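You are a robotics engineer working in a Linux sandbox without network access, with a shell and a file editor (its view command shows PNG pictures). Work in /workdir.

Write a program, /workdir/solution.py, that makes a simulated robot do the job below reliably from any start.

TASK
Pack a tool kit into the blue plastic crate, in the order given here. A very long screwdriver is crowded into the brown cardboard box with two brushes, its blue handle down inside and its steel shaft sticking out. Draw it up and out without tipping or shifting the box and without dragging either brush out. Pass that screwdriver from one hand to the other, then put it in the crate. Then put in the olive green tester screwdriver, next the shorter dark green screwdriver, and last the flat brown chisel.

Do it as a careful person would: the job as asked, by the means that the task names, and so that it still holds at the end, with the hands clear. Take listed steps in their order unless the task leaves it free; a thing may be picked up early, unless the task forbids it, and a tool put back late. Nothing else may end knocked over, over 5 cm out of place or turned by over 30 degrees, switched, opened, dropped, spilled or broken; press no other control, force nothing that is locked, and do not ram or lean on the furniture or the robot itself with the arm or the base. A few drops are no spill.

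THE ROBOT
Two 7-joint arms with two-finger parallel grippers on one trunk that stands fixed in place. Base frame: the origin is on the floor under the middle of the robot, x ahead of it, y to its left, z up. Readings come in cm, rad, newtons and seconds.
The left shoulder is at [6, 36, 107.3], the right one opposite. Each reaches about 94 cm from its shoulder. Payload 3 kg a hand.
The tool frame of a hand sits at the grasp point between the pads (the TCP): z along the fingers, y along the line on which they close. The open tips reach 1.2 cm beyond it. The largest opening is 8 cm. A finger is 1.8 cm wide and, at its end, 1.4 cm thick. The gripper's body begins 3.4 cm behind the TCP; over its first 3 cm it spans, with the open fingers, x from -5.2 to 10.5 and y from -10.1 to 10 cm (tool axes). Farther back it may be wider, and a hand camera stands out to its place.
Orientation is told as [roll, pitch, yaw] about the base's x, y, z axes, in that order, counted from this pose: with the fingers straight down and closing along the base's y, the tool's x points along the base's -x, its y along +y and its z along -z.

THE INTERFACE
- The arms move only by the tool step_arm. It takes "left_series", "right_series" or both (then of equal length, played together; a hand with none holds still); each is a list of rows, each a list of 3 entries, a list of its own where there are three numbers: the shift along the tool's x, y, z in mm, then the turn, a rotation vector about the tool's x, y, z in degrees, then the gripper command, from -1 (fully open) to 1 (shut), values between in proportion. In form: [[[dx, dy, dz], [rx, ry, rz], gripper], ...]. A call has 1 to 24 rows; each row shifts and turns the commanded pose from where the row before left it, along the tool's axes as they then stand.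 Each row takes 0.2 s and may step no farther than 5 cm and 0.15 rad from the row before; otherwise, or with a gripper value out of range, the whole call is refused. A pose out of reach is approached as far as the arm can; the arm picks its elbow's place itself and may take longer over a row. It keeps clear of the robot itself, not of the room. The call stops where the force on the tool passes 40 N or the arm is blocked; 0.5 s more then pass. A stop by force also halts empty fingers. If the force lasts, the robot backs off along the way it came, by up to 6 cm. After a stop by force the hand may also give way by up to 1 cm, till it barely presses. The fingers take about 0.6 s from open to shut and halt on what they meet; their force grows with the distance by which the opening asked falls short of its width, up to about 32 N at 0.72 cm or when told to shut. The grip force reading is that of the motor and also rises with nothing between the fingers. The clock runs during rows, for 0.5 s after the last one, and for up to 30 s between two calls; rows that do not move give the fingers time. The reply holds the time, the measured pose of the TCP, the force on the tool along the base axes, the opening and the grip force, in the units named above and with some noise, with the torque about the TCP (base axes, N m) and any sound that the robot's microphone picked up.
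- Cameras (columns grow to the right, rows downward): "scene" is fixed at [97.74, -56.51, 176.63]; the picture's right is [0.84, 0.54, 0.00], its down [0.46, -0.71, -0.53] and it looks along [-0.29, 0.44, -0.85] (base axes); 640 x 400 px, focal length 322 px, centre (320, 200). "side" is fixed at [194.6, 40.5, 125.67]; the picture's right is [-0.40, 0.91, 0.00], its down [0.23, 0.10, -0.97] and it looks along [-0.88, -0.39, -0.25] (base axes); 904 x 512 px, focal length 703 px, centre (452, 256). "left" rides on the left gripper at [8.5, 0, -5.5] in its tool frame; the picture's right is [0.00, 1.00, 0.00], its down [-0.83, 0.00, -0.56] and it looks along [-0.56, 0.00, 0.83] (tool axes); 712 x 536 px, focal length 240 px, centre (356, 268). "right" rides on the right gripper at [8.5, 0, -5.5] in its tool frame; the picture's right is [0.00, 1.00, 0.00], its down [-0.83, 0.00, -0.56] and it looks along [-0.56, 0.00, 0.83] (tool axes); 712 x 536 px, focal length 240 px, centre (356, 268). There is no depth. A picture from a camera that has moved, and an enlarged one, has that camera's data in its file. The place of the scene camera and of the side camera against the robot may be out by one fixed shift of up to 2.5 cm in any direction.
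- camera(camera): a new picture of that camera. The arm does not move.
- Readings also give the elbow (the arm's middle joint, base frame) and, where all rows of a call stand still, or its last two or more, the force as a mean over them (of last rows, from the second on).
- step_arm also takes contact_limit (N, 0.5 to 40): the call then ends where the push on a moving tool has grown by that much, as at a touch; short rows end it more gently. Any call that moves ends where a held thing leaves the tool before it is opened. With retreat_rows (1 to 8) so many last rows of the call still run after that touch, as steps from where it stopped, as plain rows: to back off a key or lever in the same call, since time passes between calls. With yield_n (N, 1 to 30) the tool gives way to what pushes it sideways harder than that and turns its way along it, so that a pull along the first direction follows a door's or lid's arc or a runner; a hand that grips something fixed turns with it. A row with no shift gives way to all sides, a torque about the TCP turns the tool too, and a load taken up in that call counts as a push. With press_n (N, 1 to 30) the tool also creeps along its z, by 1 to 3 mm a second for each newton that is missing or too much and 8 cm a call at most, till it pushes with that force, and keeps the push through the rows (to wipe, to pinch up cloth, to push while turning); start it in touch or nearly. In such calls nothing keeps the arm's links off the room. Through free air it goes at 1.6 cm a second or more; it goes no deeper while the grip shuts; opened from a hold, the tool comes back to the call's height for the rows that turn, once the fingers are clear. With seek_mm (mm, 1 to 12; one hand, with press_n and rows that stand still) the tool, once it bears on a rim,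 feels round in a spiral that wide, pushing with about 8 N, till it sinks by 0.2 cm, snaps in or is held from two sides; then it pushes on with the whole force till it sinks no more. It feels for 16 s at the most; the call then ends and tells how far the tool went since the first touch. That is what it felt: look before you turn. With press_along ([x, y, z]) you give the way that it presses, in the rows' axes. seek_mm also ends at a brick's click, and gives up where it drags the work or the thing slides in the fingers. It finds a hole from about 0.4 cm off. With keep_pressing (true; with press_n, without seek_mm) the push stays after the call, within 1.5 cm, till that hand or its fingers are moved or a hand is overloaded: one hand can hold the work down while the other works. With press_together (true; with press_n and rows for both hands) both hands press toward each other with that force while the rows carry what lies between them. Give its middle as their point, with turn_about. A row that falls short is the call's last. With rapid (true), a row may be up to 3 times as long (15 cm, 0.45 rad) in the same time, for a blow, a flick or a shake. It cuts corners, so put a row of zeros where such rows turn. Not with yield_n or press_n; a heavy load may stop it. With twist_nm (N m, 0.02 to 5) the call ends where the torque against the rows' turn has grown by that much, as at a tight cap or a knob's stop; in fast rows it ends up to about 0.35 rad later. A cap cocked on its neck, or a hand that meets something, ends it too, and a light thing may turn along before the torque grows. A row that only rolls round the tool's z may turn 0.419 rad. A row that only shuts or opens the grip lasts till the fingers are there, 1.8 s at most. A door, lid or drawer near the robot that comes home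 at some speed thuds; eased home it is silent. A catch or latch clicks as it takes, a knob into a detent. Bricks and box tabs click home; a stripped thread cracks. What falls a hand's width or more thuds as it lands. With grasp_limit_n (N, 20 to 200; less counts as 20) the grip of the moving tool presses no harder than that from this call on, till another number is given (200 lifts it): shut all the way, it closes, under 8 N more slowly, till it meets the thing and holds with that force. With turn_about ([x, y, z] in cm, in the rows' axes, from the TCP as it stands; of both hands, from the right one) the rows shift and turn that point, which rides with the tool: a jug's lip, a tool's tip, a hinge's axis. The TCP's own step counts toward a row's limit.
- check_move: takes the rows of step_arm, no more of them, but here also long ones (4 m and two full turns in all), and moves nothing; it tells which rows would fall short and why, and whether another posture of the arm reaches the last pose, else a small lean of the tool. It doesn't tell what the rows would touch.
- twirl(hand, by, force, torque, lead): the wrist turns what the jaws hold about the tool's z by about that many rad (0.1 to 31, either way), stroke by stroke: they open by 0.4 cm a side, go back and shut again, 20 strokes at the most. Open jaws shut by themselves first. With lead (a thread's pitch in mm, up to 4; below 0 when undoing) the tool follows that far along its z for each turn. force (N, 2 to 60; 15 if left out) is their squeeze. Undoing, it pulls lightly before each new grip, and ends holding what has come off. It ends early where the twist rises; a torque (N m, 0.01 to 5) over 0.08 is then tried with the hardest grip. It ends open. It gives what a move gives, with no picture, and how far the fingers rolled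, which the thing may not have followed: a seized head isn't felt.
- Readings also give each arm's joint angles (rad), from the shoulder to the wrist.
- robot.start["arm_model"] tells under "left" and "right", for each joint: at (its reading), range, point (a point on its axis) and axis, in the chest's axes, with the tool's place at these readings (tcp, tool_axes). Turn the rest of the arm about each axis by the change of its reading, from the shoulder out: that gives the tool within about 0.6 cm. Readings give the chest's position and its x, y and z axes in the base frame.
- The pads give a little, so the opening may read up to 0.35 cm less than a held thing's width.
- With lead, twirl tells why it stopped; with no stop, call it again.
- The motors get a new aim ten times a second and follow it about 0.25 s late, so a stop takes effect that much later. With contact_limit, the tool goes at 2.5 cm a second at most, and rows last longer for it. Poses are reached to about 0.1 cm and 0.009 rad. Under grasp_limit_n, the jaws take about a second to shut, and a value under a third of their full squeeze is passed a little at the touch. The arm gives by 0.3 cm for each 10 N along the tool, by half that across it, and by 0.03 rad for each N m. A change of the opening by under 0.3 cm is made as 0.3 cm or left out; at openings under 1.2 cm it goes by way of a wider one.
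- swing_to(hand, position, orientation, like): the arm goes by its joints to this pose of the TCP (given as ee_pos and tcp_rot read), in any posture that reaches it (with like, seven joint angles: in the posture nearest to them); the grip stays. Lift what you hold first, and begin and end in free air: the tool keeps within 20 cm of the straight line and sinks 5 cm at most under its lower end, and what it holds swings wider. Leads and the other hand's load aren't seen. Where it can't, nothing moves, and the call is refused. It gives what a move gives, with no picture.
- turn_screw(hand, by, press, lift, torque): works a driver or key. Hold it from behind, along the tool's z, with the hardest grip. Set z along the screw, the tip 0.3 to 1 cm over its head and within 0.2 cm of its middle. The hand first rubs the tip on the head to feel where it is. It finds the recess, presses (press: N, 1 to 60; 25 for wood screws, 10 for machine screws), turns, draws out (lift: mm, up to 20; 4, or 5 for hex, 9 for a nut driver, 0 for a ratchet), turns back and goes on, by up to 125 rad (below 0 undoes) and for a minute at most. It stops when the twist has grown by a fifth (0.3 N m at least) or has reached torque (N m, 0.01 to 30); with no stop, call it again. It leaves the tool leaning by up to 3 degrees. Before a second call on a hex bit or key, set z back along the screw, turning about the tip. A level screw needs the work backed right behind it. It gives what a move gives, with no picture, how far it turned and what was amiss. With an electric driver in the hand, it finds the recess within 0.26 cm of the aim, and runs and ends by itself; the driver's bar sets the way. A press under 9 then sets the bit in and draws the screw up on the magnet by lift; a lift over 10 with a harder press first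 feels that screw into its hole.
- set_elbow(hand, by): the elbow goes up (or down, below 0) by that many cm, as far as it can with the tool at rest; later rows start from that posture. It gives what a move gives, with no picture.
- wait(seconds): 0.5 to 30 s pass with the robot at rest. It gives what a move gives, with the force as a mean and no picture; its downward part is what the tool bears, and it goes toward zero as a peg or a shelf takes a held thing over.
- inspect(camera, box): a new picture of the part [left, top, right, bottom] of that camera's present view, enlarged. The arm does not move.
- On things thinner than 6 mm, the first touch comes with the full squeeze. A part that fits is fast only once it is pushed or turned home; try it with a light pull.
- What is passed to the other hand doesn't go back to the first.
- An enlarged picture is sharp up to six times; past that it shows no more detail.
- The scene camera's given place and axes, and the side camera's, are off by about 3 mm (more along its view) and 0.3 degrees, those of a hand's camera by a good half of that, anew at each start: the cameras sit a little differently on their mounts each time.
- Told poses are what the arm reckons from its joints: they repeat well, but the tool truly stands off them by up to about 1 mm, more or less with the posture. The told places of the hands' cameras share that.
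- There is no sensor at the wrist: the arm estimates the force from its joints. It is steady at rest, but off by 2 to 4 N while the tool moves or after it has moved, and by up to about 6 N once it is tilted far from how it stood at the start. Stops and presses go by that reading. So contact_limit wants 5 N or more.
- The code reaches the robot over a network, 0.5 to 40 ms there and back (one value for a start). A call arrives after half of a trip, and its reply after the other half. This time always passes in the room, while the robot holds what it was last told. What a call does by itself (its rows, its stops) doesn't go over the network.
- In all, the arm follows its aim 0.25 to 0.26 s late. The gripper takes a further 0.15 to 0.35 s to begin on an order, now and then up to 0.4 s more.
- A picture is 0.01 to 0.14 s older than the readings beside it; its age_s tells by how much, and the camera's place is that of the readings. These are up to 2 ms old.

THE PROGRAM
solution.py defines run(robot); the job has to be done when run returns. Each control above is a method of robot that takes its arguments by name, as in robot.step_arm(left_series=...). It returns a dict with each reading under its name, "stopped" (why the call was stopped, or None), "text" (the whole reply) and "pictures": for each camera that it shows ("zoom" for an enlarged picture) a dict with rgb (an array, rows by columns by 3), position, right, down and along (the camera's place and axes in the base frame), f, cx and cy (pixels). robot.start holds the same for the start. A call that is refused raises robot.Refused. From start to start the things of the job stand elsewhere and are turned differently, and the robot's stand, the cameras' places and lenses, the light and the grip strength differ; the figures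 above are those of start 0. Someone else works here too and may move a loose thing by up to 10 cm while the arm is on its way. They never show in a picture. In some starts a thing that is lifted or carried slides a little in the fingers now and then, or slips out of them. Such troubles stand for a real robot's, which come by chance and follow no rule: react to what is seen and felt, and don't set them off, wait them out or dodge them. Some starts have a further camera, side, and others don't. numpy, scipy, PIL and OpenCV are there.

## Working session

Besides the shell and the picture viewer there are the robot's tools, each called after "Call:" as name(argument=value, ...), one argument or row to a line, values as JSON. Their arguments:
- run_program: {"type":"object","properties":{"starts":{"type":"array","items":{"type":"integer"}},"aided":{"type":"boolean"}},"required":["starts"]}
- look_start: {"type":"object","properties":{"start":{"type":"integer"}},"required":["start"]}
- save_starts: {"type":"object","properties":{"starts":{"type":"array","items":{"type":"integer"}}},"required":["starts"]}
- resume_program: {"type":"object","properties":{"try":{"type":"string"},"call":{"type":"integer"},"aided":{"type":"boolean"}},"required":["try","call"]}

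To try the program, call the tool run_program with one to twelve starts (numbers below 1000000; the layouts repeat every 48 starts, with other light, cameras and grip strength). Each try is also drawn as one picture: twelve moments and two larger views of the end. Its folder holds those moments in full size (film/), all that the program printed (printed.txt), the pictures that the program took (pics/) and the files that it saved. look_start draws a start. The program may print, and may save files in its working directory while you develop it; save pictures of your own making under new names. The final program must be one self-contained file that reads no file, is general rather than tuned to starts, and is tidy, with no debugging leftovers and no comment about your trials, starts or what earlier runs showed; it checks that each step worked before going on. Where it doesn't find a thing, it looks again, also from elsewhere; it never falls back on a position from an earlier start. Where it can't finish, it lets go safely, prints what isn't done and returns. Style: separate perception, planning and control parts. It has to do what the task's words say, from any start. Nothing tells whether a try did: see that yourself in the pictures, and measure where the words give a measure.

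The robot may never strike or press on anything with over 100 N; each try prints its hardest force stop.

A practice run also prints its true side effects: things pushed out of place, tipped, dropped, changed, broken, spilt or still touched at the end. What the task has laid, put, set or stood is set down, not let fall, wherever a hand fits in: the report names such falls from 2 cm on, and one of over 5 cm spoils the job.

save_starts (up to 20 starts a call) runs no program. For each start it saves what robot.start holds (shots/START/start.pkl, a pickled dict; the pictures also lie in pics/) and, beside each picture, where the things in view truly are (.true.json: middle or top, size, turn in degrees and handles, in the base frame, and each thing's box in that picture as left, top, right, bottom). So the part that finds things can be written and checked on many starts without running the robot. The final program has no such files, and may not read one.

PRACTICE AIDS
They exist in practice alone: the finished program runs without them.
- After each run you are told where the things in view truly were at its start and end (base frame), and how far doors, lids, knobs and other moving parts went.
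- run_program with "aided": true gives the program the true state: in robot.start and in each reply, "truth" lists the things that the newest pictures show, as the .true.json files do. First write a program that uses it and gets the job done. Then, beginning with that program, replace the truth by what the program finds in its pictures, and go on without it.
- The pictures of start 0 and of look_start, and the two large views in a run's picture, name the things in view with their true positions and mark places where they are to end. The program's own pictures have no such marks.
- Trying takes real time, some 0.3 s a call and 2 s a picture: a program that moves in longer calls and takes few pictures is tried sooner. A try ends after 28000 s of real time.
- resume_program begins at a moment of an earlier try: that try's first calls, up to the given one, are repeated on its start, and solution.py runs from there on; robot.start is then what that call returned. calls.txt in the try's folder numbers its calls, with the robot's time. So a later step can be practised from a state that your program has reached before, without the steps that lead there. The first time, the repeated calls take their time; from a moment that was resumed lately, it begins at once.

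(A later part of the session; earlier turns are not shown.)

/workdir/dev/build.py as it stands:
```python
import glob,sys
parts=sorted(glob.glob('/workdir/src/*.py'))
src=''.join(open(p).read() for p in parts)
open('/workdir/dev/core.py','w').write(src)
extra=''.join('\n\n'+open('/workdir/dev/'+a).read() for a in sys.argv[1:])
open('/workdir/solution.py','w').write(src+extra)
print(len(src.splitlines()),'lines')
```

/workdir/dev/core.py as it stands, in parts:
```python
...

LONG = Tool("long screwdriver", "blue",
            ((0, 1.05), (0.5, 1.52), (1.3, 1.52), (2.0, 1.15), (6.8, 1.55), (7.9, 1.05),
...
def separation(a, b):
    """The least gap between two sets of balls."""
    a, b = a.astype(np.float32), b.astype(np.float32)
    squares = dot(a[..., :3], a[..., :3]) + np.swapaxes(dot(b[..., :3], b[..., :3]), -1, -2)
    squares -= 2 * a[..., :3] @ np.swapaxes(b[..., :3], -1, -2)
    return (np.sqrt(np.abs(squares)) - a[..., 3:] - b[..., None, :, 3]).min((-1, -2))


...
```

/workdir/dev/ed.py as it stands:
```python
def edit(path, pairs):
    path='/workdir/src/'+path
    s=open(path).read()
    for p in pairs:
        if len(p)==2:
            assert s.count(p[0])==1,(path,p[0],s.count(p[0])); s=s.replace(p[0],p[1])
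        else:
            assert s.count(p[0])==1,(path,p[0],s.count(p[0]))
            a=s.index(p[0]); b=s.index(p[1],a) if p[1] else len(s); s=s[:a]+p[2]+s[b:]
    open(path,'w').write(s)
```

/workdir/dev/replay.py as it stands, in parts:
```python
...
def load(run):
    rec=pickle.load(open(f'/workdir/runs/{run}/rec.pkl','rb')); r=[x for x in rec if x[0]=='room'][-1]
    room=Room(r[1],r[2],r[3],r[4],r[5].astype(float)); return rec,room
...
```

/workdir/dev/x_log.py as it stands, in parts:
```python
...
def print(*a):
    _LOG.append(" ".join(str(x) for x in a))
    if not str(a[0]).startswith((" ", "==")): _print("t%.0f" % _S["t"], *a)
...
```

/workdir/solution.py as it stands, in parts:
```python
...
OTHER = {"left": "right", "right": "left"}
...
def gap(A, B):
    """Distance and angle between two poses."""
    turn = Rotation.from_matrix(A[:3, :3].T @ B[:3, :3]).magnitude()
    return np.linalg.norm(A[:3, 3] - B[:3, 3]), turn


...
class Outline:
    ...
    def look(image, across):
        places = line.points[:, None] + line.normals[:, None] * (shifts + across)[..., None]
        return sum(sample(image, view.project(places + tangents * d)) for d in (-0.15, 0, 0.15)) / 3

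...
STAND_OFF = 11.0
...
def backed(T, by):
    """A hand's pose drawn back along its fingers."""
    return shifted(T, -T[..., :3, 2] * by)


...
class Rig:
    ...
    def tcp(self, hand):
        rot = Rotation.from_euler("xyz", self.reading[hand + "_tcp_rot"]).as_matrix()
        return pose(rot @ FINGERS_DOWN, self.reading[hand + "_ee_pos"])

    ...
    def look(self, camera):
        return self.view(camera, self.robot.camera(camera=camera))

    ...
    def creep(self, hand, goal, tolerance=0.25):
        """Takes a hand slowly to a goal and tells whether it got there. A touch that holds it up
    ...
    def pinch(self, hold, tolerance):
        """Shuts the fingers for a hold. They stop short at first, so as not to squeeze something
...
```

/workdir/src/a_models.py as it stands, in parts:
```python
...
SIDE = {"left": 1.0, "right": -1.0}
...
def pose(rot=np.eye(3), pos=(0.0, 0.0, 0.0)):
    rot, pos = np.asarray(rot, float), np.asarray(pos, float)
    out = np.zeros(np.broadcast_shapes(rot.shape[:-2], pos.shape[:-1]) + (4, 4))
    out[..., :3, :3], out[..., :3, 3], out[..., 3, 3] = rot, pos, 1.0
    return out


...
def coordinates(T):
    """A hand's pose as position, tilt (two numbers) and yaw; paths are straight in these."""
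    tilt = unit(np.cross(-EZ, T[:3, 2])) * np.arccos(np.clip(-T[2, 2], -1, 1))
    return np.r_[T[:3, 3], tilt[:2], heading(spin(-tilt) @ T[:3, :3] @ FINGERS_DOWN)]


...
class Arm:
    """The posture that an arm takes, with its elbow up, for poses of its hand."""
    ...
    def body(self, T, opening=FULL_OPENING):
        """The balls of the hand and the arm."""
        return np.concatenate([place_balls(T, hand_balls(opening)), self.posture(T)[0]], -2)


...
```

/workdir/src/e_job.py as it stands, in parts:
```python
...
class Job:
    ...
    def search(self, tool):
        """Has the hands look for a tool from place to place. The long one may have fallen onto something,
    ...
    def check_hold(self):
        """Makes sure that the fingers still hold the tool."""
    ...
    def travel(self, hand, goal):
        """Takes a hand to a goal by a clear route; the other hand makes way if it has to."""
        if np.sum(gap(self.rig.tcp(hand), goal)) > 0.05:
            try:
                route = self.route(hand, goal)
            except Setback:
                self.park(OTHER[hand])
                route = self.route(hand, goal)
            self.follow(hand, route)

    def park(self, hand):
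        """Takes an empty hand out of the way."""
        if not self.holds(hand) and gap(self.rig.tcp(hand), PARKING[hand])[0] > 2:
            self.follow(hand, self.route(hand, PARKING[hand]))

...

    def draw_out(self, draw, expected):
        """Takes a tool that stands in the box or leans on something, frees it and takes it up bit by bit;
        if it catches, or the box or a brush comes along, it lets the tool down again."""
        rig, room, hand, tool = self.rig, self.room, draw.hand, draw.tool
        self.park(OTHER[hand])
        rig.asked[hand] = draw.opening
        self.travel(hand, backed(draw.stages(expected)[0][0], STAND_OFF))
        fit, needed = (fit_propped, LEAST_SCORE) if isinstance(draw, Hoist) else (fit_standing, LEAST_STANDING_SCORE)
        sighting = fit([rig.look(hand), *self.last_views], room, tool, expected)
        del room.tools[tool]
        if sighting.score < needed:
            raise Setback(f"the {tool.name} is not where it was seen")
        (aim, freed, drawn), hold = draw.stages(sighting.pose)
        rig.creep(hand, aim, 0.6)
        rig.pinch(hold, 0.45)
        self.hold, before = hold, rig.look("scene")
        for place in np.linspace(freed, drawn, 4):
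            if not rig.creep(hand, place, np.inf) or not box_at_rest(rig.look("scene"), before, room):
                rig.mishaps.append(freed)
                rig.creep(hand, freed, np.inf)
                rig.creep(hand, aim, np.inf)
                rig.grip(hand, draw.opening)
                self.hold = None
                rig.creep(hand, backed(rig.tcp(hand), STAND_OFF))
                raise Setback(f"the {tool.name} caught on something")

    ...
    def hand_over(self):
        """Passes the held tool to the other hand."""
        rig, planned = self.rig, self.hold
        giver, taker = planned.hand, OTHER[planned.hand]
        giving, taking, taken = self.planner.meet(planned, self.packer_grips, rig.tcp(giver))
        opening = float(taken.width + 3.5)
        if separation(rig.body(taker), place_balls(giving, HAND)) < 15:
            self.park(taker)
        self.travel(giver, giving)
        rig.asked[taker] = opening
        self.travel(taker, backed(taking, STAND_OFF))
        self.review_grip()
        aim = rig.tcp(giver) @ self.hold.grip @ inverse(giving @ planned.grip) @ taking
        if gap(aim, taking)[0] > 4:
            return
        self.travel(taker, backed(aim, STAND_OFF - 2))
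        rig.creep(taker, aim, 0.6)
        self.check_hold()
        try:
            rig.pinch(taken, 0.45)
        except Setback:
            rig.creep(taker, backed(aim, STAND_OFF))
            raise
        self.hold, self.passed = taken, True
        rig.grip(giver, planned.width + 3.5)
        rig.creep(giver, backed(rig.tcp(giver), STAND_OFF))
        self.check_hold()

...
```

```bash
cd /workdir; grep -v "^    #" runs/056_start5000/log.txt | awk '/dev: inserted/{f++} f>0' | grep -v "route\|plan look\|== recover\|== fetch\|crate moved\|sight " | sed 's/long screwdriver/L/g' | cut -c1-170 | head -36; tail -12 runs/056_start5008/log.txt | cut -c1-200;  grep -v "^    #" runs/056_start5002/log.txt | awk '/dev: inserted/{f++} f>0' | grep -v "route\|plan look\|== recover\|crate moved\|sight " | sed 's/long screwdriver/L/g' | cut -c1-150 | head -40
```

```text
dev: inserted at call 51
  room level 74.74 crate [71.23 28.74] 157.3 box (array([ 94.15, -12.16]), 81) 23064 7s
  standing [ 89.51 -16.3   89.29] -94 s0.57 e0.57 v1.00 axis [-0.05 -0.68  0.73] true ([90.1, -16.8, 90.1], -102.0, 128) 0.0s
  standing [ 91.87 -19.89  90.54] -115 s0.56 e0.56 v0.78 axis [-0.26 -0.54  0.8 ] true ([90.1, -16.8, 90.1], -102.0, 128) 0.0s
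  standing [ 91.7  -19.4   90.35] -112 s0.56 e0.56 v0.78 axis [-0.23 -0.57  0.79] true ([90.1, -16.8, 90.1], -102.0, 128) 0.0s
  standing [ 91.3  -18.36  89.94] -107 s0.59 e0.59 v1.00 axis [-0.18 -0.61  0.77] true ([90.1, -16.8, 90.1], -102.0, 128) 0.0s
  standing [ 91.78 -19.71  90.51] -116 s0.59 e0.59 v0.89 axis [-0.26 -0.54  0.8 ] true ([90.1, -16.8, 90.1], -102.0, 128) 0.0s
  standing [ 90.28 -17.34  89.87] -105 s0.51 e0.51 v1.00 axis [-0.17 -0.62  0.77] true ([90.1, -16.8, 90.1], -102.0, 128) 0.0s
  standing [ 91.91 -20.04  90.57] -116 s0.60 e0.60 v0.89 axis [-0.26 -0.54  0.8 ] true ([90.1, -16.8, 90.1], -102.0, 128) 0.0s
  standing [ 91.56 -18.71  90.01] -109 s0.59 e0.59 v0.89 axis [-0.2  -0.6   0.77] true ([90.1, -16.8, 90.1], -102.0, 128) 0.0s
Setback: there is no clear way to take the L from where it leans.
  room level 74.85 crate [71.25 28.75] 157.2 box (array([ 94.07, -12.07]), 82) 26717 8s
  standing [ 90.16 -17.44  89.83] -100 s0.53 e0.53 v1.00 axis [-0.11 -0.64  0.76] true ([90.1, -16.8, 90.1], -102.0, 128) 0.0s
  standing [ 90.07 -17.09  89.67] -99 s0.53 e0.53 v1.00 axis [-0.1  -0.66  0.75] true ([90.1, -16.8, 90.1], -102.0, 128) 0.0s
  standing [ 90.39 -17.88  90.  ] -102 s0.52 e0.52 v1.00 axis [-0.13 -0.63  0.77] true ([90.1, -16.8, 90.1], -102.0, 128) 0.0s
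  standing [ 90.5  -18.44  90.23] -103 s0.51 e0.51 v1.00 axis [-0.14 -0.61  0.78] true ([90.1, -16.8, 90.1], -102.0, 128) 0.0s
  standing [ 89.55 -16.45  89.41] -94 s0.51 e0.51 v1.00 axis [-0.05 -0.68  0.73] true ([90.1, -16.8, 90.1], -102.0, 128) 0.0s
  standing [ 89.48 -16.47  89.42] -94 s0.51 e0.51 v1.00 axis [-0.04 -0.68  0.73] true ([90.1, -16.8, 90.1], -102.0, 128) 0.0s
  standing [ 89.66 -16.17  89.37] -96 s0.53 e0.53 v1.00 axis [-0.07 -0.68  0.73] true ([90.1, -16.8, 90.1], -102.0, 128) 0.0s
  standing [ 90.61 -19.25  90.62] -106 s0.51 e0.51 v1.00 axis [-0.17 -0.58  0.8 ] true ([90.1, -16.8, 90.1], -102.0, 128) 0.0s
  plan take the L [28.    0.1   0.37  0.59 -0.07 -0.04 61.8  -6.48 13.41 -1.78 -0.35  0.35  0.53] cost 13.2 8.7s
  plan take the L [26.34  0.33  0.19  0.69 -0.05 -0.01 63.44 -0.16  2.2  -0.01 -0.03  0.  ] cost 6.9 6.7s
== draw_out
  standing [ 90.25 -17.64  89.88] -100 s0.54 e0.54 v1.00 axis [-0.12 -0.64  0.76] true ([90.1, -16.8, 90.1], -102.0, 128) 0.1s
Setback: the right hand closed to 2.3 cm, not to 0.7 cm.
  room level 74.60 crate [71.79 29.06] 157.4 box (array([ 94.18, -12.19]), 82) 25284 8s
  standing [ 90.38 -17.37  89.66] -98 s0.56 e0.56 v1.00 axis [-0.09 -0.64  0.76] true ([90.3, -16.8, 90.1], -101.0, 128) 0.0s
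  standing [ 91.69 -17.19  89.37] -104 s0.58 e0.58 v1.00 axis [-0.16 -0.65  0.75] true ([90.3, -16.8, 90.1], -101.0, 128) 0.0s
  standing [ 90.16 -17.08  89.53] -96 s0.55 e0.55 v1.00 axis [-0.07 -0.65  0.75] true ([90.3, -16.8, 90.1], -101.0, 128) 0.0s
  standing [ 90.49 -17.83  89.87] -100 s0.55 e0.55 v1.00 axis [-0.11 -0.63  0.77] true ([90.3, -16.8, 90.1], -101.0, 128) 0.0s
  standing [ 89.97 -16.46  89.32] -95 s0.56 e0.56 v1.00 axis [-0.06 -0.67  0.74] true ([90.3, -16.8, 90.1], -101.0, 128) 0.0s
  standing [ 90.49 -17.58  89.8 ] -100 s0.58 e0.58 v1.00 axis [-0.11 -0.63  0.77] true ([90.3, -16.8, 90.1], -101.0, 128) 0.0s
  standing [ 90.32 -16.83  89.45] -97 s0.58 e0.58 v1.00 axis [-0.09 -0.66  0.75] true ([90.3, -16.8, 90.1], -101.0, 128) 0.0s
  standing [ 90.71 -18.02  89.92] -101 s0.55 e0.55 v1.00 axis [-0.12 -0.62  0.78] true ([90.3, -16.8, 90.1], -101.0, 128) 0.0s
  plan take the L [27.25  0.27  0.13  0.69  0.02  0.   60.22  6.74 26.   -1.87 -0.87  0.2   0.12] cost 18.1 9.3s
  plan take the L [26.38 -0.6   0.55  0.55 -0.02 -0.02 64.5   0.48  2.12  0.06 -0.04  0.  ] cost 11.1 7.0s
    #47 t107 l 14r [69.59, 19.91, 120.95] [-0.24 -0.11 -0.41] w 7.99 F [-1.3, 1.1, 1.4]  ['left hand out of reach, approached as far as the arm can: row 7 (row 7: the arm would meet the other arm; sho
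Stopped: the left hand fell short.
Not packed: long screwdriver, tester screwdriver, short screwdriver, chisel.
== finish
  route left 1 0.1s
    #48 t108 l 14r [69.53, 20.04, 120.93] [-0.24 -0.11 -0.41] w 7.99 F [0.2, 1.5, 1.8]  ['left hand out of reach, approached as far as the arm can: row 1 (row 1: the arm would meet the other arm; shor
  route right 1 0.0s
    #49 t108 r 15r [78.48, 0.52, 103.71] [-0.29  0.96  2.  ] w 7.99 F [1.7, -0.8, -1.0]  ['right hand out of reach, approached as far as the arm can: row 1 (row 1: the arm would meet the other arm; sh
  route left 1 0.1s
    #50 t109 l 14r [69.53, 20.04, 120.94] [-0.24 -0.11 -0.41] w 7.99 F [0.1, 1.5, 1.7]  ['left hand out of reach, approached as far as the arm can: row 1 (row 1: the arm would meet the other arm; shor
  route right 1 0.0s
    #51 t110 r 15r [78.48, 0.52, 103.71] [-0.29  0.96  2.  ] w 7.99 F [1.9, -0.8, -0.9]  ['right hand out of reach, approached as far as the arm can: row 1 (row 1: the arm would meet the other arm; sh
dev: inserted at call 52
  room level 75.50 crate [76.8  23.16] -179.7 box (array([87.73, -3.09]), 158) 26681 7s
  standing [77.6  -4.23 91.12] 169 s0.66 e0.66 v1.00 axis [-0.6   0.12  0.79] true ([78.0, -5.1, 90.7], 169.0, 76) 0.0s
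  standing [77.55 -4.71 91.07] 169 s0.66 e0.66 v1.00 axis [-0.6   0.12  0.79] true ([78.0, -5.1, 90.7], 169.0, 76) 0.0s
  standing [77.52 -5.15 91.06] 167 s0.65 e0.65 v1.00 axis [-0.6   0.13  0.79] true ([78.0, -5.1, 90.7], 169.0, 76) 0.0s
  standing [77.77 -3.88 91.12] 173 s0.66 e0.66 v1.00 axis [-0.61  0.07  0.79] true ([78.0, -5.1, 90.7], 169.0, 76) 0.0s
  standing [77.52 -4.64 91.09] 169 s0.66 e0.66 v1.00 axis [-0.6   0.12  0.79] true ([78.0, -5.1, 90.7], 169.0, 76) 0.0s
  standing [77.74 -4.98 90.94] 167 s0.66 e0.66 v1.00 axis [-0.61  0.14  0.78] true ([78.0, -5.1, 90.7], 169.0, 76) 0.0s
  standing [78.42 -3.33 90.71] -177 s0.66 e0.66 v1.00 axis [-0.64 -0.04  0.77] true ([78.0, -5.1, 90.7], 169.0, 76) 0.0s
  standing [78.26 -3.83 90.79] 174 s0.67 e0.67 v1.00 axis [-0.63  0.06  0.77] true ([78.0, -5.1, 90.7], 169.0, 76) 0.0s
== fetch L
  plan take the L [ 27.59  -0.34   0.61  -0.91  -0.28   0.06  62.09 -22.    14.92  -1.66  -0.12   0.62   0.67] cost 10.9 2.0s
  plan take the L [ 26.68   0.02   0.29   1.16  -0.15   0.01  64.87 -13.51   1.37   0.05  -0.05   0.  ] cost 9.7 1.9s
  plan take the L [ 26.47  -0.26   0.41  -0.85  -0.2    0.02  74.7  -23.09   0.88  -0.01  -0.01   0.  ] cost 7.0 1.8s
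== draw_out
  standing [77.48 -4.35 91.13] 172 s0.64 e0.64 v1.00 axis [-0.6   0.08  0.79] true ([78.0, -5.1, 90.7], 169.0, 76) 0.0s
  box at rest True
  box at rest True
  box at rest True
  box at rest True
== hand_over
  plan pass the L [ 71.14 -22.    25.63  -2.02  -0.46   0.66   0.75] cost 3.4 1.2s
  held L expected [ 67.86 -28.68 101.16] seen [ 68.4  -27.82 101.41] -115 s0.70 e0.79 v0.62 turn 0.9 true ([68.2, -28.0, 101.2], -115.0, 48) 0.2s
== stow
  plan lay the L in the crate [-3.15 -1.48  0.56 -0.02 -0.   -2.74] cost 1.3 0.5s
  held L expected [ 76.65  22.56 100.41] seen [ 76.92  22.74 100.42] -147 s0.69 e0.77 v0.92 turn 0.2 true ([76.5, 22.5, 100.3], -147.0, 87) 0.2s
  again L [76.72 22.81 77.7 ] -147 s0.64 e0.64 v1.00 expected [77.03 22.84 77.7 ] true ([76.4, 22.9, 77.2], -147.0, 68) 0.1s
The L is in the crate.
Stopped: dev: only the long one.
Not packed: tester screwdriver, short screwdriver, chisel.
== finish
```

View /workdir/runs/056_start5000/film.png

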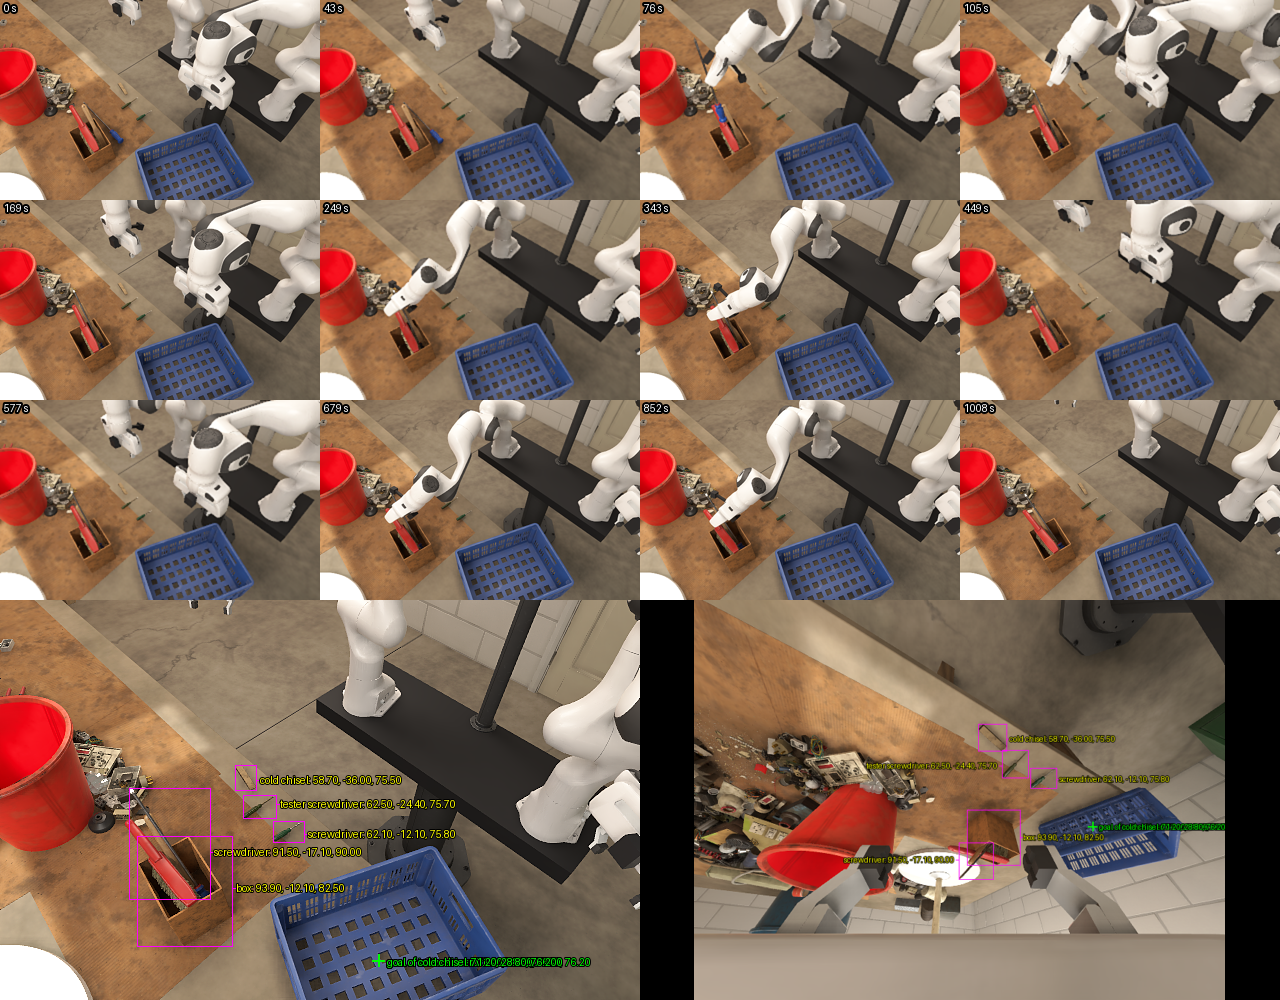

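```bash
cd /workdir; tail -26 runs/056_start5008/log.txt | cut -c1-420 | head -16; cat > /tmp/t.py <<'EOF'
from replay import *
rec,room=load('056_start5008')
start=pickle.load(open(f'/workdir/shots/{5008%48}/start.pkl','rb'))
chest = pose(np.array(start["chest axes"]).T, start["chest position"])
arms={h:Arm(h,start["arm_model"][h],chest) for h in SIDE}
P=[r for r in rec if r[0]=='posture'][-7:]
last={}
for _,h,T,q,e in P:
    b=arms[h].body(T); last[h]=b
    print(h,coordinates(T).round(2),np.round(q,2),e,b[Arm.ELBOW,:3], separation(*last.values()) if len(last)>1 else '')
EOF
dev/py /tmp/t.py; grep -n "class Arm" -A 75 src/a_models.py
```

```text
    #39 inspect {'camera': 'left', 'box': [0, 328, 276, 536]}
  held long screwdriver expected [ 83.64  -9.74 117.59] seen [ 83.64  -9.74 117.59] -110 s0.00 e0.00 v0.00 turn 0.0 true ([83.9, -10.1, 117.4], -161.0, 92) 4.6s
  plan look [ 78.28  34.14 123.05  -1.43  -0.91] cost 3.5 0.2s
  route left 1 0.1s
    #40 t83 l 20r [78.29, 34.17, 123.04] [ 0.01 -0.91 -1.44] w 7.99 F [-0.1, 1.1, 3.1]  
    #41 inspect {'camera': 'left', 'box': [166, 131, 551, 421]}
  held long screwdriver expected [ 83.64  -9.74 117.59] seen [ 83.71  -9.87 117.74] -161 s0.67 e0.74 v0.78 turn 8.6 true ([83.9, -10.2, 117.4], -161.0, 92) 0.2s
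  route right 1 0.0s
    #42 t85 r 4r [83.35, -10.28, 120.89] [-0.28  0.96  2.  ] w 0.66 F [1.9, -0.3, -0.5]  
    #43 t95 r 24r c [84.93, -6.1, 97.64] [-0.29  0.96  2.  ] w 0.66 F [1.6, -0.3, 0.7]  
    #44 t96 r 1r [84.95, -6.1, 97.59] [-0.29  0.96  2.  ] w 7.99 F [0.6, -0.9, -0.2]  
    #45 t102 r 23r c [78.47, 0.52, 103.69] [-0.28  0.96  2.  ] w 7.99 F [3.0, -0.1, -0.4]  
  route left 1 0.0s
    #46 t105 l 13r [72.16, 24.07, 121.58] [-0.33 -0.32 -0.66] w 7.99 F [-1.8, 0.9, 1.9]  
    #47 t107 l 14r [69.59, 19.91, 120.95] [-0.24 -0.11 -0.41] w 7.99 F [-1.3, 1.1, 1.4]  ['left hand out of reach, approached as far as the arm can: row 7 (row 7: the arm would meet the other arm; short by 1.1 cm and 0.087 rad)']
Stopped: the left hand fell short.
right [ 83.35 -10.28 120.89  -0.71  -0.69   2.15] [ 0.49  0.82  0.05  0.74 -1.01  1.37 -1.52] [31.2, -22.19, 122.79] [ 31.03 -22.   122.88] 
left [ 72.16  24.07 121.58  -0.45  -0.04  -0.72] [ 0.32  0.34 -0.34  1.32  0.56  1.48 -0.77] [23.79, 33.09, 134.49] [ 23.77  35.12 134.69] 10.3696995
left [ 69.59  19.91 120.95  -0.27  -0.    -0.43] [ 0.46  0.3  -0.36  1.36  0.37  1.47 -0.34] [22.31, 31.21, 135.2] [ 22.5   33.19 135.35] 4.3950615
left [ 69.53  20.04 120.93  -0.27  -0.    -0.43] [ 0.46  0.3  -0.36  1.37  0.37  1.47 -0.34] [22.2, 31.3, 135.3] [ 22.42  33.23 135.4 ] 4.5418034
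right [ 78.48   0.52 103.71  -0.7   -0.69   2.15] [ 0.64  0.91  0.02  0.96 -1.05  1.31 -1.18] [29.9, -17.8, 120.09] [ 29.77 -17.71 120.17] 0.12126571
left [ 69.53  20.04 120.94  -0.27  -0.    -0.43] [ 0.46  0.3  -0.36  1.37  0.37  1.47 -0.34] [22.2, 31.3, 135.3] [ 22.42  33.23 135.4 ] 0.12939626
right [ 78.48   0.52 103.71  -0.7   -0.69   2.15] [ 0.64  0.91  0.02  0.96 -1.05  1.31 -1.18] [29.9, -17.8, 120.09] [ 29.77 -17.71 120.17] 0.12939626
187:class Arm:
188-    """The posture that an arm takes, with its elbow up, for poses of its hand."""
189-    FOLDED = 34.0
190-    ELBOW = -4
191-
192-    def __init__(self, hand, model, chest):
193-        points = carry(chest, np.array(model["point"]))
194-        axes = np.array(model["axis"]) @ chest[:3, :3].T
195-        tcp = chest @ pose(np.array(model["tool_axes"]).T, model["tcp"])
196-        self.inward = SIDE[hand]
197-        self.shoulder, elbow, wrist = points[[1, 3, 4]]
198-        self.upper, self.fore = np.linalg.norm([elbow - self.shoulder, wrist - elbow], axis=1)
199-        self.crank = np.arccos(abs(unit(wrist - elbow) @ axes[4]))
200-        x, y, z = (wrist - tcp[:3, 3]) @ tcp[:3, :3]
201-        self.back, self.aside = -z, np.hypot(x, y)
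202-        low, high = model["range"][6]
203-        way = np.sign(axes[6] @ tcp[:3, 2])
204-        self.roll_middle = np.arctan2(y, x) - way * ((low + high) / 2 - model["at"][6])
205-        self.roll_range = (high - low) / 2
206-
207-    def posture(self, T):
208-        """The balls of the arm, and how far it is from the limits of reach, roll and wrist (cm)."""
209-        z = T[..., :3, 2]
210-        neck = T[..., :3, 3] - z * self.back
211-        forearm = line = unit(neck - self.shoulder)
212-        flex = np.inf
213-        for _ in range(4):
214-            lead = forearm + 0.1 * line
215-            offset = unit(z * dot(lead, z) - lead)
216-            wrist = neck + offset * self.aside
217-            span = np.linalg.norm(wrist - self.shoulder, axis=-1, keepdims=True)
218-            line = (wrist - self.shoulder) / span
219-            up = unit(EZ - line * line[..., 2:])
220-            bend = np.arccos(np.clip((self.fore ** 2 + span ** 2 - self.upper ** 2) / (2 * self.fore * span), -1, 1))
221-            forearm = line * np.cos(bend + self.crank) - up * np.sin(bend + self.crank)
222-            flex = np.minimum(flex, dot(np.cross(z, forearm), np.cross(line, up)))
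223-        elbow = wrist - self.fore * (line * np.cos(bend) - up * np.sin(bend))
224-        hinge = np.cross(offset, z)
225-        bulge = hinge * self.inward
226-        roll = np.arctan2(dot(offset, T[..., :3, 1]), dot(offset, T[..., :3, 0]))
227-        limits = np.concatenate([np.minimum(2 * (self.upper + self.fore - span), (span - self.FOLDED) / 4),
228-                                 10 * (self.roll_range - np.abs(wrap(roll - self.roll_middle))) - 1.5,
229-                                 10 * flex - 2.3], -1)
230-        rods = ((neck, wrist, 4.8, 4), (wrist - bulge * 0.8, wrist + bulge * 8, 4.9, 5),
231-                (wrist + bulge * 8 - forearm * 4, wrist + bulge * 5 - forearm * 18, 4.7, 4),
232-                (wrist - forearm * 20, wrist - forearm * 34, 6.2, 4), (elbow, self.shoulder, 9.0, 4))
233-        centres = np.concatenate([np.linspace(a, np.broadcast_to(b, a.shape), n, axis=-2) for a, b, _, n in rods], -2)
234-        radii = np.concatenate([np.full(n, radius) for _, _, radius, n in rods])
235-        return np.concatenate([centres, np.broadcast_to(radii[:, None], centres.shape[:-1] + (1,))], -1), limits
236-
237-    def body(self, T, opening=FULL_OPENING):
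238-        """The balls of the hand and the arm."""
239-        return np.concatenate([place_balls(T, hand_balls(opening)), self.posture(T)[0]], -2)
240-
241-
242-@dataclass(frozen=True)
243-class Tool:
244-    """A tool of the kit. Its frame sits on its axis at the butt, x toward the tip."""
245-    name: str
246-    colour: str
247-    profile: tuple      # (distance from the butt, half width)
248-    handle: float       # length of the coloured part
249-    lying: float        # height of the butt's axis when the tool lies
250-    slope: float        # dip of the axis toward the tip when it lies
251-    balance: float      # distance of the centre of mass from the butt
252-    grips: tuple        # stretches (from, to, width) at which it may be held
253-    edgewise: tuple = ()    # the profile that a flat tool shows when it stands on its edge
254-
255-    @property
256-    def flat(self):
257-        return bool(self.edgewise)
258-
259-    @property
260-    def length(self):
261-        return self.profile[-1][0]
262-
```

```bash
cd /workdir; cat > /tmp/e.py <<'EOF'
from ed import edit
edit('e_job.py', [
('''        if np.sum(gap(self.rig.tcp(hand), goal)) > 0.05:
            try:
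''','''        if np.sum(gap(self.rig.tcp(hand), goal)) > 0.05:
            if separation(self.rig.arms[hand].body(goal), self.rig.body(OTHER[hand])) < 2:
                self.park(OTHER[hand])
            try:
'''),
('''    def draw_out(self, draw, expected):
''','''    def seize(self, hold, aim):
        """Brings a hand to a tool that is off the bench and shuts it there; if that fails, it draws back."""
        rig = self.rig
        rig.creep(hold.hand, aim, 0.6)
        self.check_hold()
        try:
            rig.pinch(hold, 0.45)
        except Setback:
            rig.mishaps.append(aim)
            rig.creep(hold.hand, backed(aim, STAND_OFF))
            raise
        self.hold = hold

    def draw_out(self, draw, expected):
'''),
('''        rig.creep(hand, aim, 0.6)
        rig.pinch(hold, 0.45)
        self.hold, before = hold, rig.look("scene")
''','''        self.seize(hold, aim)
        before = rig.look("scene")
'''),
('''        rig.creep(taker, aim, 0.6)
        self.check_hold()
        try:
            rig.pinch(taken, 0.45)
        except Setback:
            rig.creep(taker, backed(aim, STAND_OFF))
            raise
        self.hold, self.passed = taken, True
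''','''        self.seize(taken, aim)
        self.passed = True
''')])
EOF
dev/py /tmp/e.py; python3 dev/build.py; cat > dev/tidy.py <<'EOF'
import re,ast,collections
s=open('/workdir/solution.py').read()
for i,l in enumerate(s.splitlines(),1):
    if len(l)>120: print('long',i,len(l))
    if l.rstrip()!=l: print('trail',i)
    if re.search(r'\b(debug|trial|layout|truth|aided|TODO|dev)\b|open\(|pickle',l,re.I): print('word',i,l)
t=ast.parse(s); names=collections.Counter(re.findall(r'[A-Za-z_]\w*',s))
for n in ast.walk(t):
    if isinstance(n,(ast.FunctionDef,ast.ClassDef)) and names[n.name]<2 and not n.name.startswith('__'): print('unused',n.name)
    if isinstance(n,ast.Name) and isinstance(n.ctx,ast.Store) and names[n.id]<2: print('unused name',n.id)
    if isinstance(n,(ast.Import,ast.ImportFrom)):
        for a in n.names:
            if names[(a.asname or a.name).split('.')[0]]<2: print('unused import',a.name)
    if isinstance(n,ast.FunctionDef):
        st={x.id for x in ast.walk(n) if isinstance(x,ast.Name) and isinstance(x.ctx,ast.Store)}|{a.arg for a in n.args.args}
        ld={x.id for x in ast.walk(n) if isinstance(x,ast.Name) and isinstance(x.ctx,ast.Load)}
        u=st-ld-{'_','self'}
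        if u: print('unused local',n.name,u)
import builtins
defs={n.name for n in ast.walk(t) if isinstance(n,(ast.FunctionDef,ast.ClassDef))}|{x.id for x in ast.walk(t) if isinstance(x,ast.Name) and isinstance(x.ctx,ast.Store)}|{x.arg for x in ast.walk(t) if isinstance(x,ast.arg)}|{(a.asname or a.name).split('.')[0] for n in ast.walk(t) if isinstance(n,(ast.Import,ast.ImportFrom)) for a in n.names}|{n.name for n in ast.walk(t) if isinstance(n,ast.ExceptHandler)}|set(dir(builtins))
print('undefined',{x.id for x in ast.walk(t) if isinstance(x,ast.Name)}-defs)
EOF
python3 dev/tidy.py; (dev/py dev/fake.py 3 20 &  dev/py dev/fake.py -t 8 45; wait) 2>&1 | tail -30
```

```text
2661 lines
undefined set()
  8 ok   falls 0.3 0.1 0.3 0.5 hand 1.0 arm 2.5 load 1.3 other 3.1 reach 1.6 shoves 0 grasps 7 t299 cpu38
  3 ok   falls 0.8 1.8 1.6 1.8 hand 0.3 arm 0.3 load 0.9 other 3.0 reach 1.1 shoves 0 grasps 7 t275 cpu49
 45 ok   falls 0.5 0.1 0.1 0.4 hand 0.7 arm 2.4 load 1.5 other 4.6 reach 1.2 shoves 0 grasps 7 t272 cpu25 
      Setback: the chisel no longer lies by the fingers.
 20 ok   falls 0.0 0.1 0.1 0.6 hand 1.6 arm 2.7 load 1.3 other 2.8 reach 1.1 shoves 0 grasps 6 t263 cpu32
```

```bash
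cd /workdir; python3 dev/build.py x_log.py x_lean.py
```

```text
2661 lines
```

Call:
run_program(
  starts=[5105,5098,5110,5113,5120],
  aided=true,
)

```text
start 5105: the program ran to its end; ended at 207 s after 61 calls; force stops 0; side effects: none; picture: runs/057_start5105/film.png
truly, at the start (base frame, cm): screwdriver middle [76.7, -25.6, 76.1], turned -90.0 degrees; resale crate top [89.6, 25.4, 76.2], turned -176.0 degrees; tester screwdriver middle [55.2, -12.9, 75.7], turned 1.0 degrees; screwdriver middle [69.0, -6.5, 75.8], turned -26.0 degrees; cold chisel middle [59.6, -5.4, 75.5], turned -107.0 degrees; box middle [99.6, -8.2, 82.5], turned -166.0 degrees
truly, at the end (base frame, cm): screwdriver middle [91.5, 26.5, 77.2], turned 43.0 degrees; resale crate top [89.6, 25.4, 76.2], turned -176.0 degrees; tester screwdriver middle [55.2, -12.9, 75.7], turned 1.0 degrees; screwdriver middle [69.0, -6.5, 75.8], turned -26.0 degrees; cold chisel middle [59.6, -5.4, 75.5], turned -107.0 degrees; box middle [99.6, -8.2, 82.5], turned -166.0 degrees
t115 FORCED [82. 24. 96.] 20 inside 0.84 handle in False tip in True
t117 Setback: the long screwdriver slipped out of the left hand.
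t122 Setback: there is no clear way to take the long screwdriver or to push it.
t165 The long screwdriver is left as it lies in the crate; no hand fits in to set it down again.
t165 Stopped: dev: only the long one.
t165 Not packed: tester screwdriver, short screwdriver, chisel.

start 5098: the program ran to its end; ended at 509 s after 188 calls; force stops 0; side effects: none; picture: runs/057_start5098/film.png
truly, at the start (base frame, cm): screwdriver middle [76.7, -25.6, 76.1], turned -90.0 degrees; resale crate top [77.0, 23.0, 76.2], turned 0.0 degrees; tester screwdriver middle [50.6, 6.0, 75.7], turned -81.0 degrees; screwdriver middle [50.9, -11.8, 75.8], turned -62.0 degrees; cold chisel middle [61.5, -4.2, 75.5], turned -123.0 degrees; box middle [87.6, -3.3, 82.5], turned -22.0 degrees; plastic crate middle [77.0, 23.0, 83.5], turned 0.0 degrees
truly, at the end (base frame, cm): screwdriver middle [77.3, 23.5, 77.2], turned 20.0 degrees; resale crate top [76.5, 22.4, 76.2], turned -10.0 degrees; tester screwdriver middle [50.6, 6.0, 75.7], turned -81.0 degrees; screwdriver middle [50.9, -11.8, 75.8], turned -62.0 degrees; cold chisel middle [61.5, -4.2, 75.5], turned -123.0 degrees; box middle [87.6, -3.3, 82.5], turned -22.0 degrees
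t164 FORCED [72. 30. 98.] 155 inside 0.89 handle in True tip in False
t166 Setback: the long screwdriver slipped out of the left hand.
t237 FORCED [69. 24. 97.] 172 inside 0.78 handle in True tip in False
t239 Setback: the long screwdriver slipped out of the left hand.
t290 FORCED [74. 35. 97.] 44 inside 0.59 handle in True tip in False
t292 Setback: the long screwdriver slipped out of the left hand.
t465 Setback: the left hand lost what it held.
t465 The crate has been moved.
t501 The long screwdriver is in the crate.
t501 Stopped: dev: only the long one.
t501 Not packed: tester screwdriver, short screwdriver, chisel.

start 5110: the program ran to its end; ended at 368 s after 152 calls; force stops 0; side effects: none; picture: runs/057_start5110/film.png
truly, at the start (base frame, cm): screwdriver middle [68.0, -26.8, 76.0], turned -83.0 degrees; resale crate top [78.7, 29.3, 76.2], turned 104.0 degrees; tester screwdriver middle [54.1, -1.5, 75.7], turned -53.0 degrees; screwdriver middle [66.2, -6.3, 75.8], turned -174.0 degrees; cold chisel middle [73.4, 0.9, 75.5], turned -150.0 degrees; box middle [85.1, -23.2, 82.5], turned 49.0 degrees; hand brush middle [80.5, -27.6, 89.2], turned 48.0 degrees; wire brush middle [78.9, -23.9, 86.0], turned 51.0 degrees
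truly, at the end (base frame, cm): screwdriver middle [77.1, 28.7, 77.2], turned -105.0 degrees; resale crate top [78.7, 29.3, 76.2], turned 104.0 degrees; tester screwdriver middle [54.1, -1.5, 75.7], turned -53.0 degrees; screwdriver middle [66.2, -6.3, 75.8], turned -174.0 degrees; cold chisel middle [73.4, 0.9, 75.5], turned -150.0 degrees; box middle [85.1, -23.2, 82.5], turned 49.0 degrees
t131 FORCED [71. 33. 99.] 45 inside 0.73 handle in False tip in True
t133 Setback: the long screwdriver slipped out of the left hand.
t185 FORCED [63. 43. 97.] 107 inside 0.54 handle in True tip in False
t187 Setback: the long screwdriver slipped out of the left hand.
t262 FORCED [81. 44. 98.] 141 inside 0.54 handle in False tip in False
t265 Setback: the long screwdriver slipped out of the left hand.
t357 The long screwdriver is in the crate.
t357 Stopped: dev: only the long one.
t357 Not packed: tester screwdriver, short screwdriver, chisel.

start 5113: the program ran to its end; ended at 484 s after 234 calls; force stops 0; side effects: big screwdriver on the floor; big screwdriver was dropped, not set down; picture: runs/057_start5113/film.png
truly, at the start (base frame, cm): screwdriver middle [81.7, -25.6, 76.1], turned -90.0 degrees; resale crate top [80.0, 32.8, 76.2], turned 6.0 degrees; tester screwdriver middle [57.5, -1.8, 75.7], turned -38.0 degrees; screwdriver middle [71.5, -9.4, 75.8], turned 115.0 degrees; cold chisel middle [71.8, 1.1, 75.5], turned -37.0 degrees; box middle [93.7, 2.4, 82.5], turned -150.0 degrees
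truly, at the end (base frame, cm): screwdriver middle [4.7, 29.3, 1.0], turned -173.0 degrees; resale crate top [80.0, 32.8, 76.2], turned 6.0 degrees; tester screwdriver middle [57.5, -1.8, 75.7], turned -38.0 degrees; screwdriver middle [71.2, -9.6, 75.7], turned 117.0 degrees; cold chisel middle [71.8, 1.1, 75.5], turned -36.0 degrees; box middle [93.7, 2.4, 82.5], turned -150.0 degrees
t141 FORCED [85. 35. 97.] 91 inside 0.76 handle in False tip in False
t143 Setback: the long screwdriver slipped out of the left hand.
t189 FORCED [73. 27. 97.] 122 inside 0.76 handle in False tip in True
t191 Setback: the long screwdriver slipped out of the left hand.
t242 FORCED [68. 38. 99.] 9 inside 0.70 handle in False tip in True
t244 Setback: the long screwdriver slipped out of the left hand.
t456 Stopped: the long screwdriver was not found.
t456 Not packed: long screwdriver, tester screwdriver, short screwdriver, chisel.

start 5120: the program ran to its end; ended at 375 s after 156 calls; force stops 0; side effects: none; picture: runs/057_start5120/film.png
truly, at the start (base frame, cm): screwdriver middle [79.5, -25.3, 76.0], turned -80.0 degrees; resale crate top [84.4, 29.5, 76.2], turned -4.0 degrees; tester screwdriver middle [60.8, 9.7, 75.7], turned 6.0 degrees; screwdriver middle [71.1, -4.9, 75.8], turned 79.0 degrees; cold chisel middle [58.3, -10.2, 75.5], turned -20.0 degrees; box middle [89.0, -8.3, 82.5], turned -138.0 degrees; hand brush middle [93.5, -4.2, 89.4], turned -138.0 degrees
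truly, at the end (base frame, cm): screwdriver middle [82.8, 26.6, 77.2], turned 36.0 degrees; resale crate top [83.1, 25.3, 76.2], turned 6.0 degrees; tester screwdriver middle [59.4, 10.1, 75.7], turned 12.0 degrees; screwdriver middle [71.1, -4.9, 75.8], turned 79.0 degrees; cold chisel middle [58.3, -10.2, 75.5], turned -20.0 degrees; box middle [89.1, -8.3, 82.5], turned -138.0 degrees
t160 FORCED [76. 29. 99.] -147 inside 0.86 handle in True tip in False
t163 Setback: the long screwdriver slipped out of the left hand.
t212 FORCED [74. 19. 96.] 169 inside 0.76 handle in True tip in False
t214 Setback: the long screwdriver slipped out of the left hand.
t270 FORCED [87. 31. 98.] 173 inside 0.92 handle in False tip in True
t272 Setback: the long screwdriver slipped out of the left hand.
t302 Setback: the left hand lost what it held.
t303 The crate has been moved.
t332 The crate has been moved.
t363 The long screwdriver is in the crate.
t363 Stopped: dev: only the long one.
t363 Not packed: tester screwdriver, short screwdriver, chisel.
```

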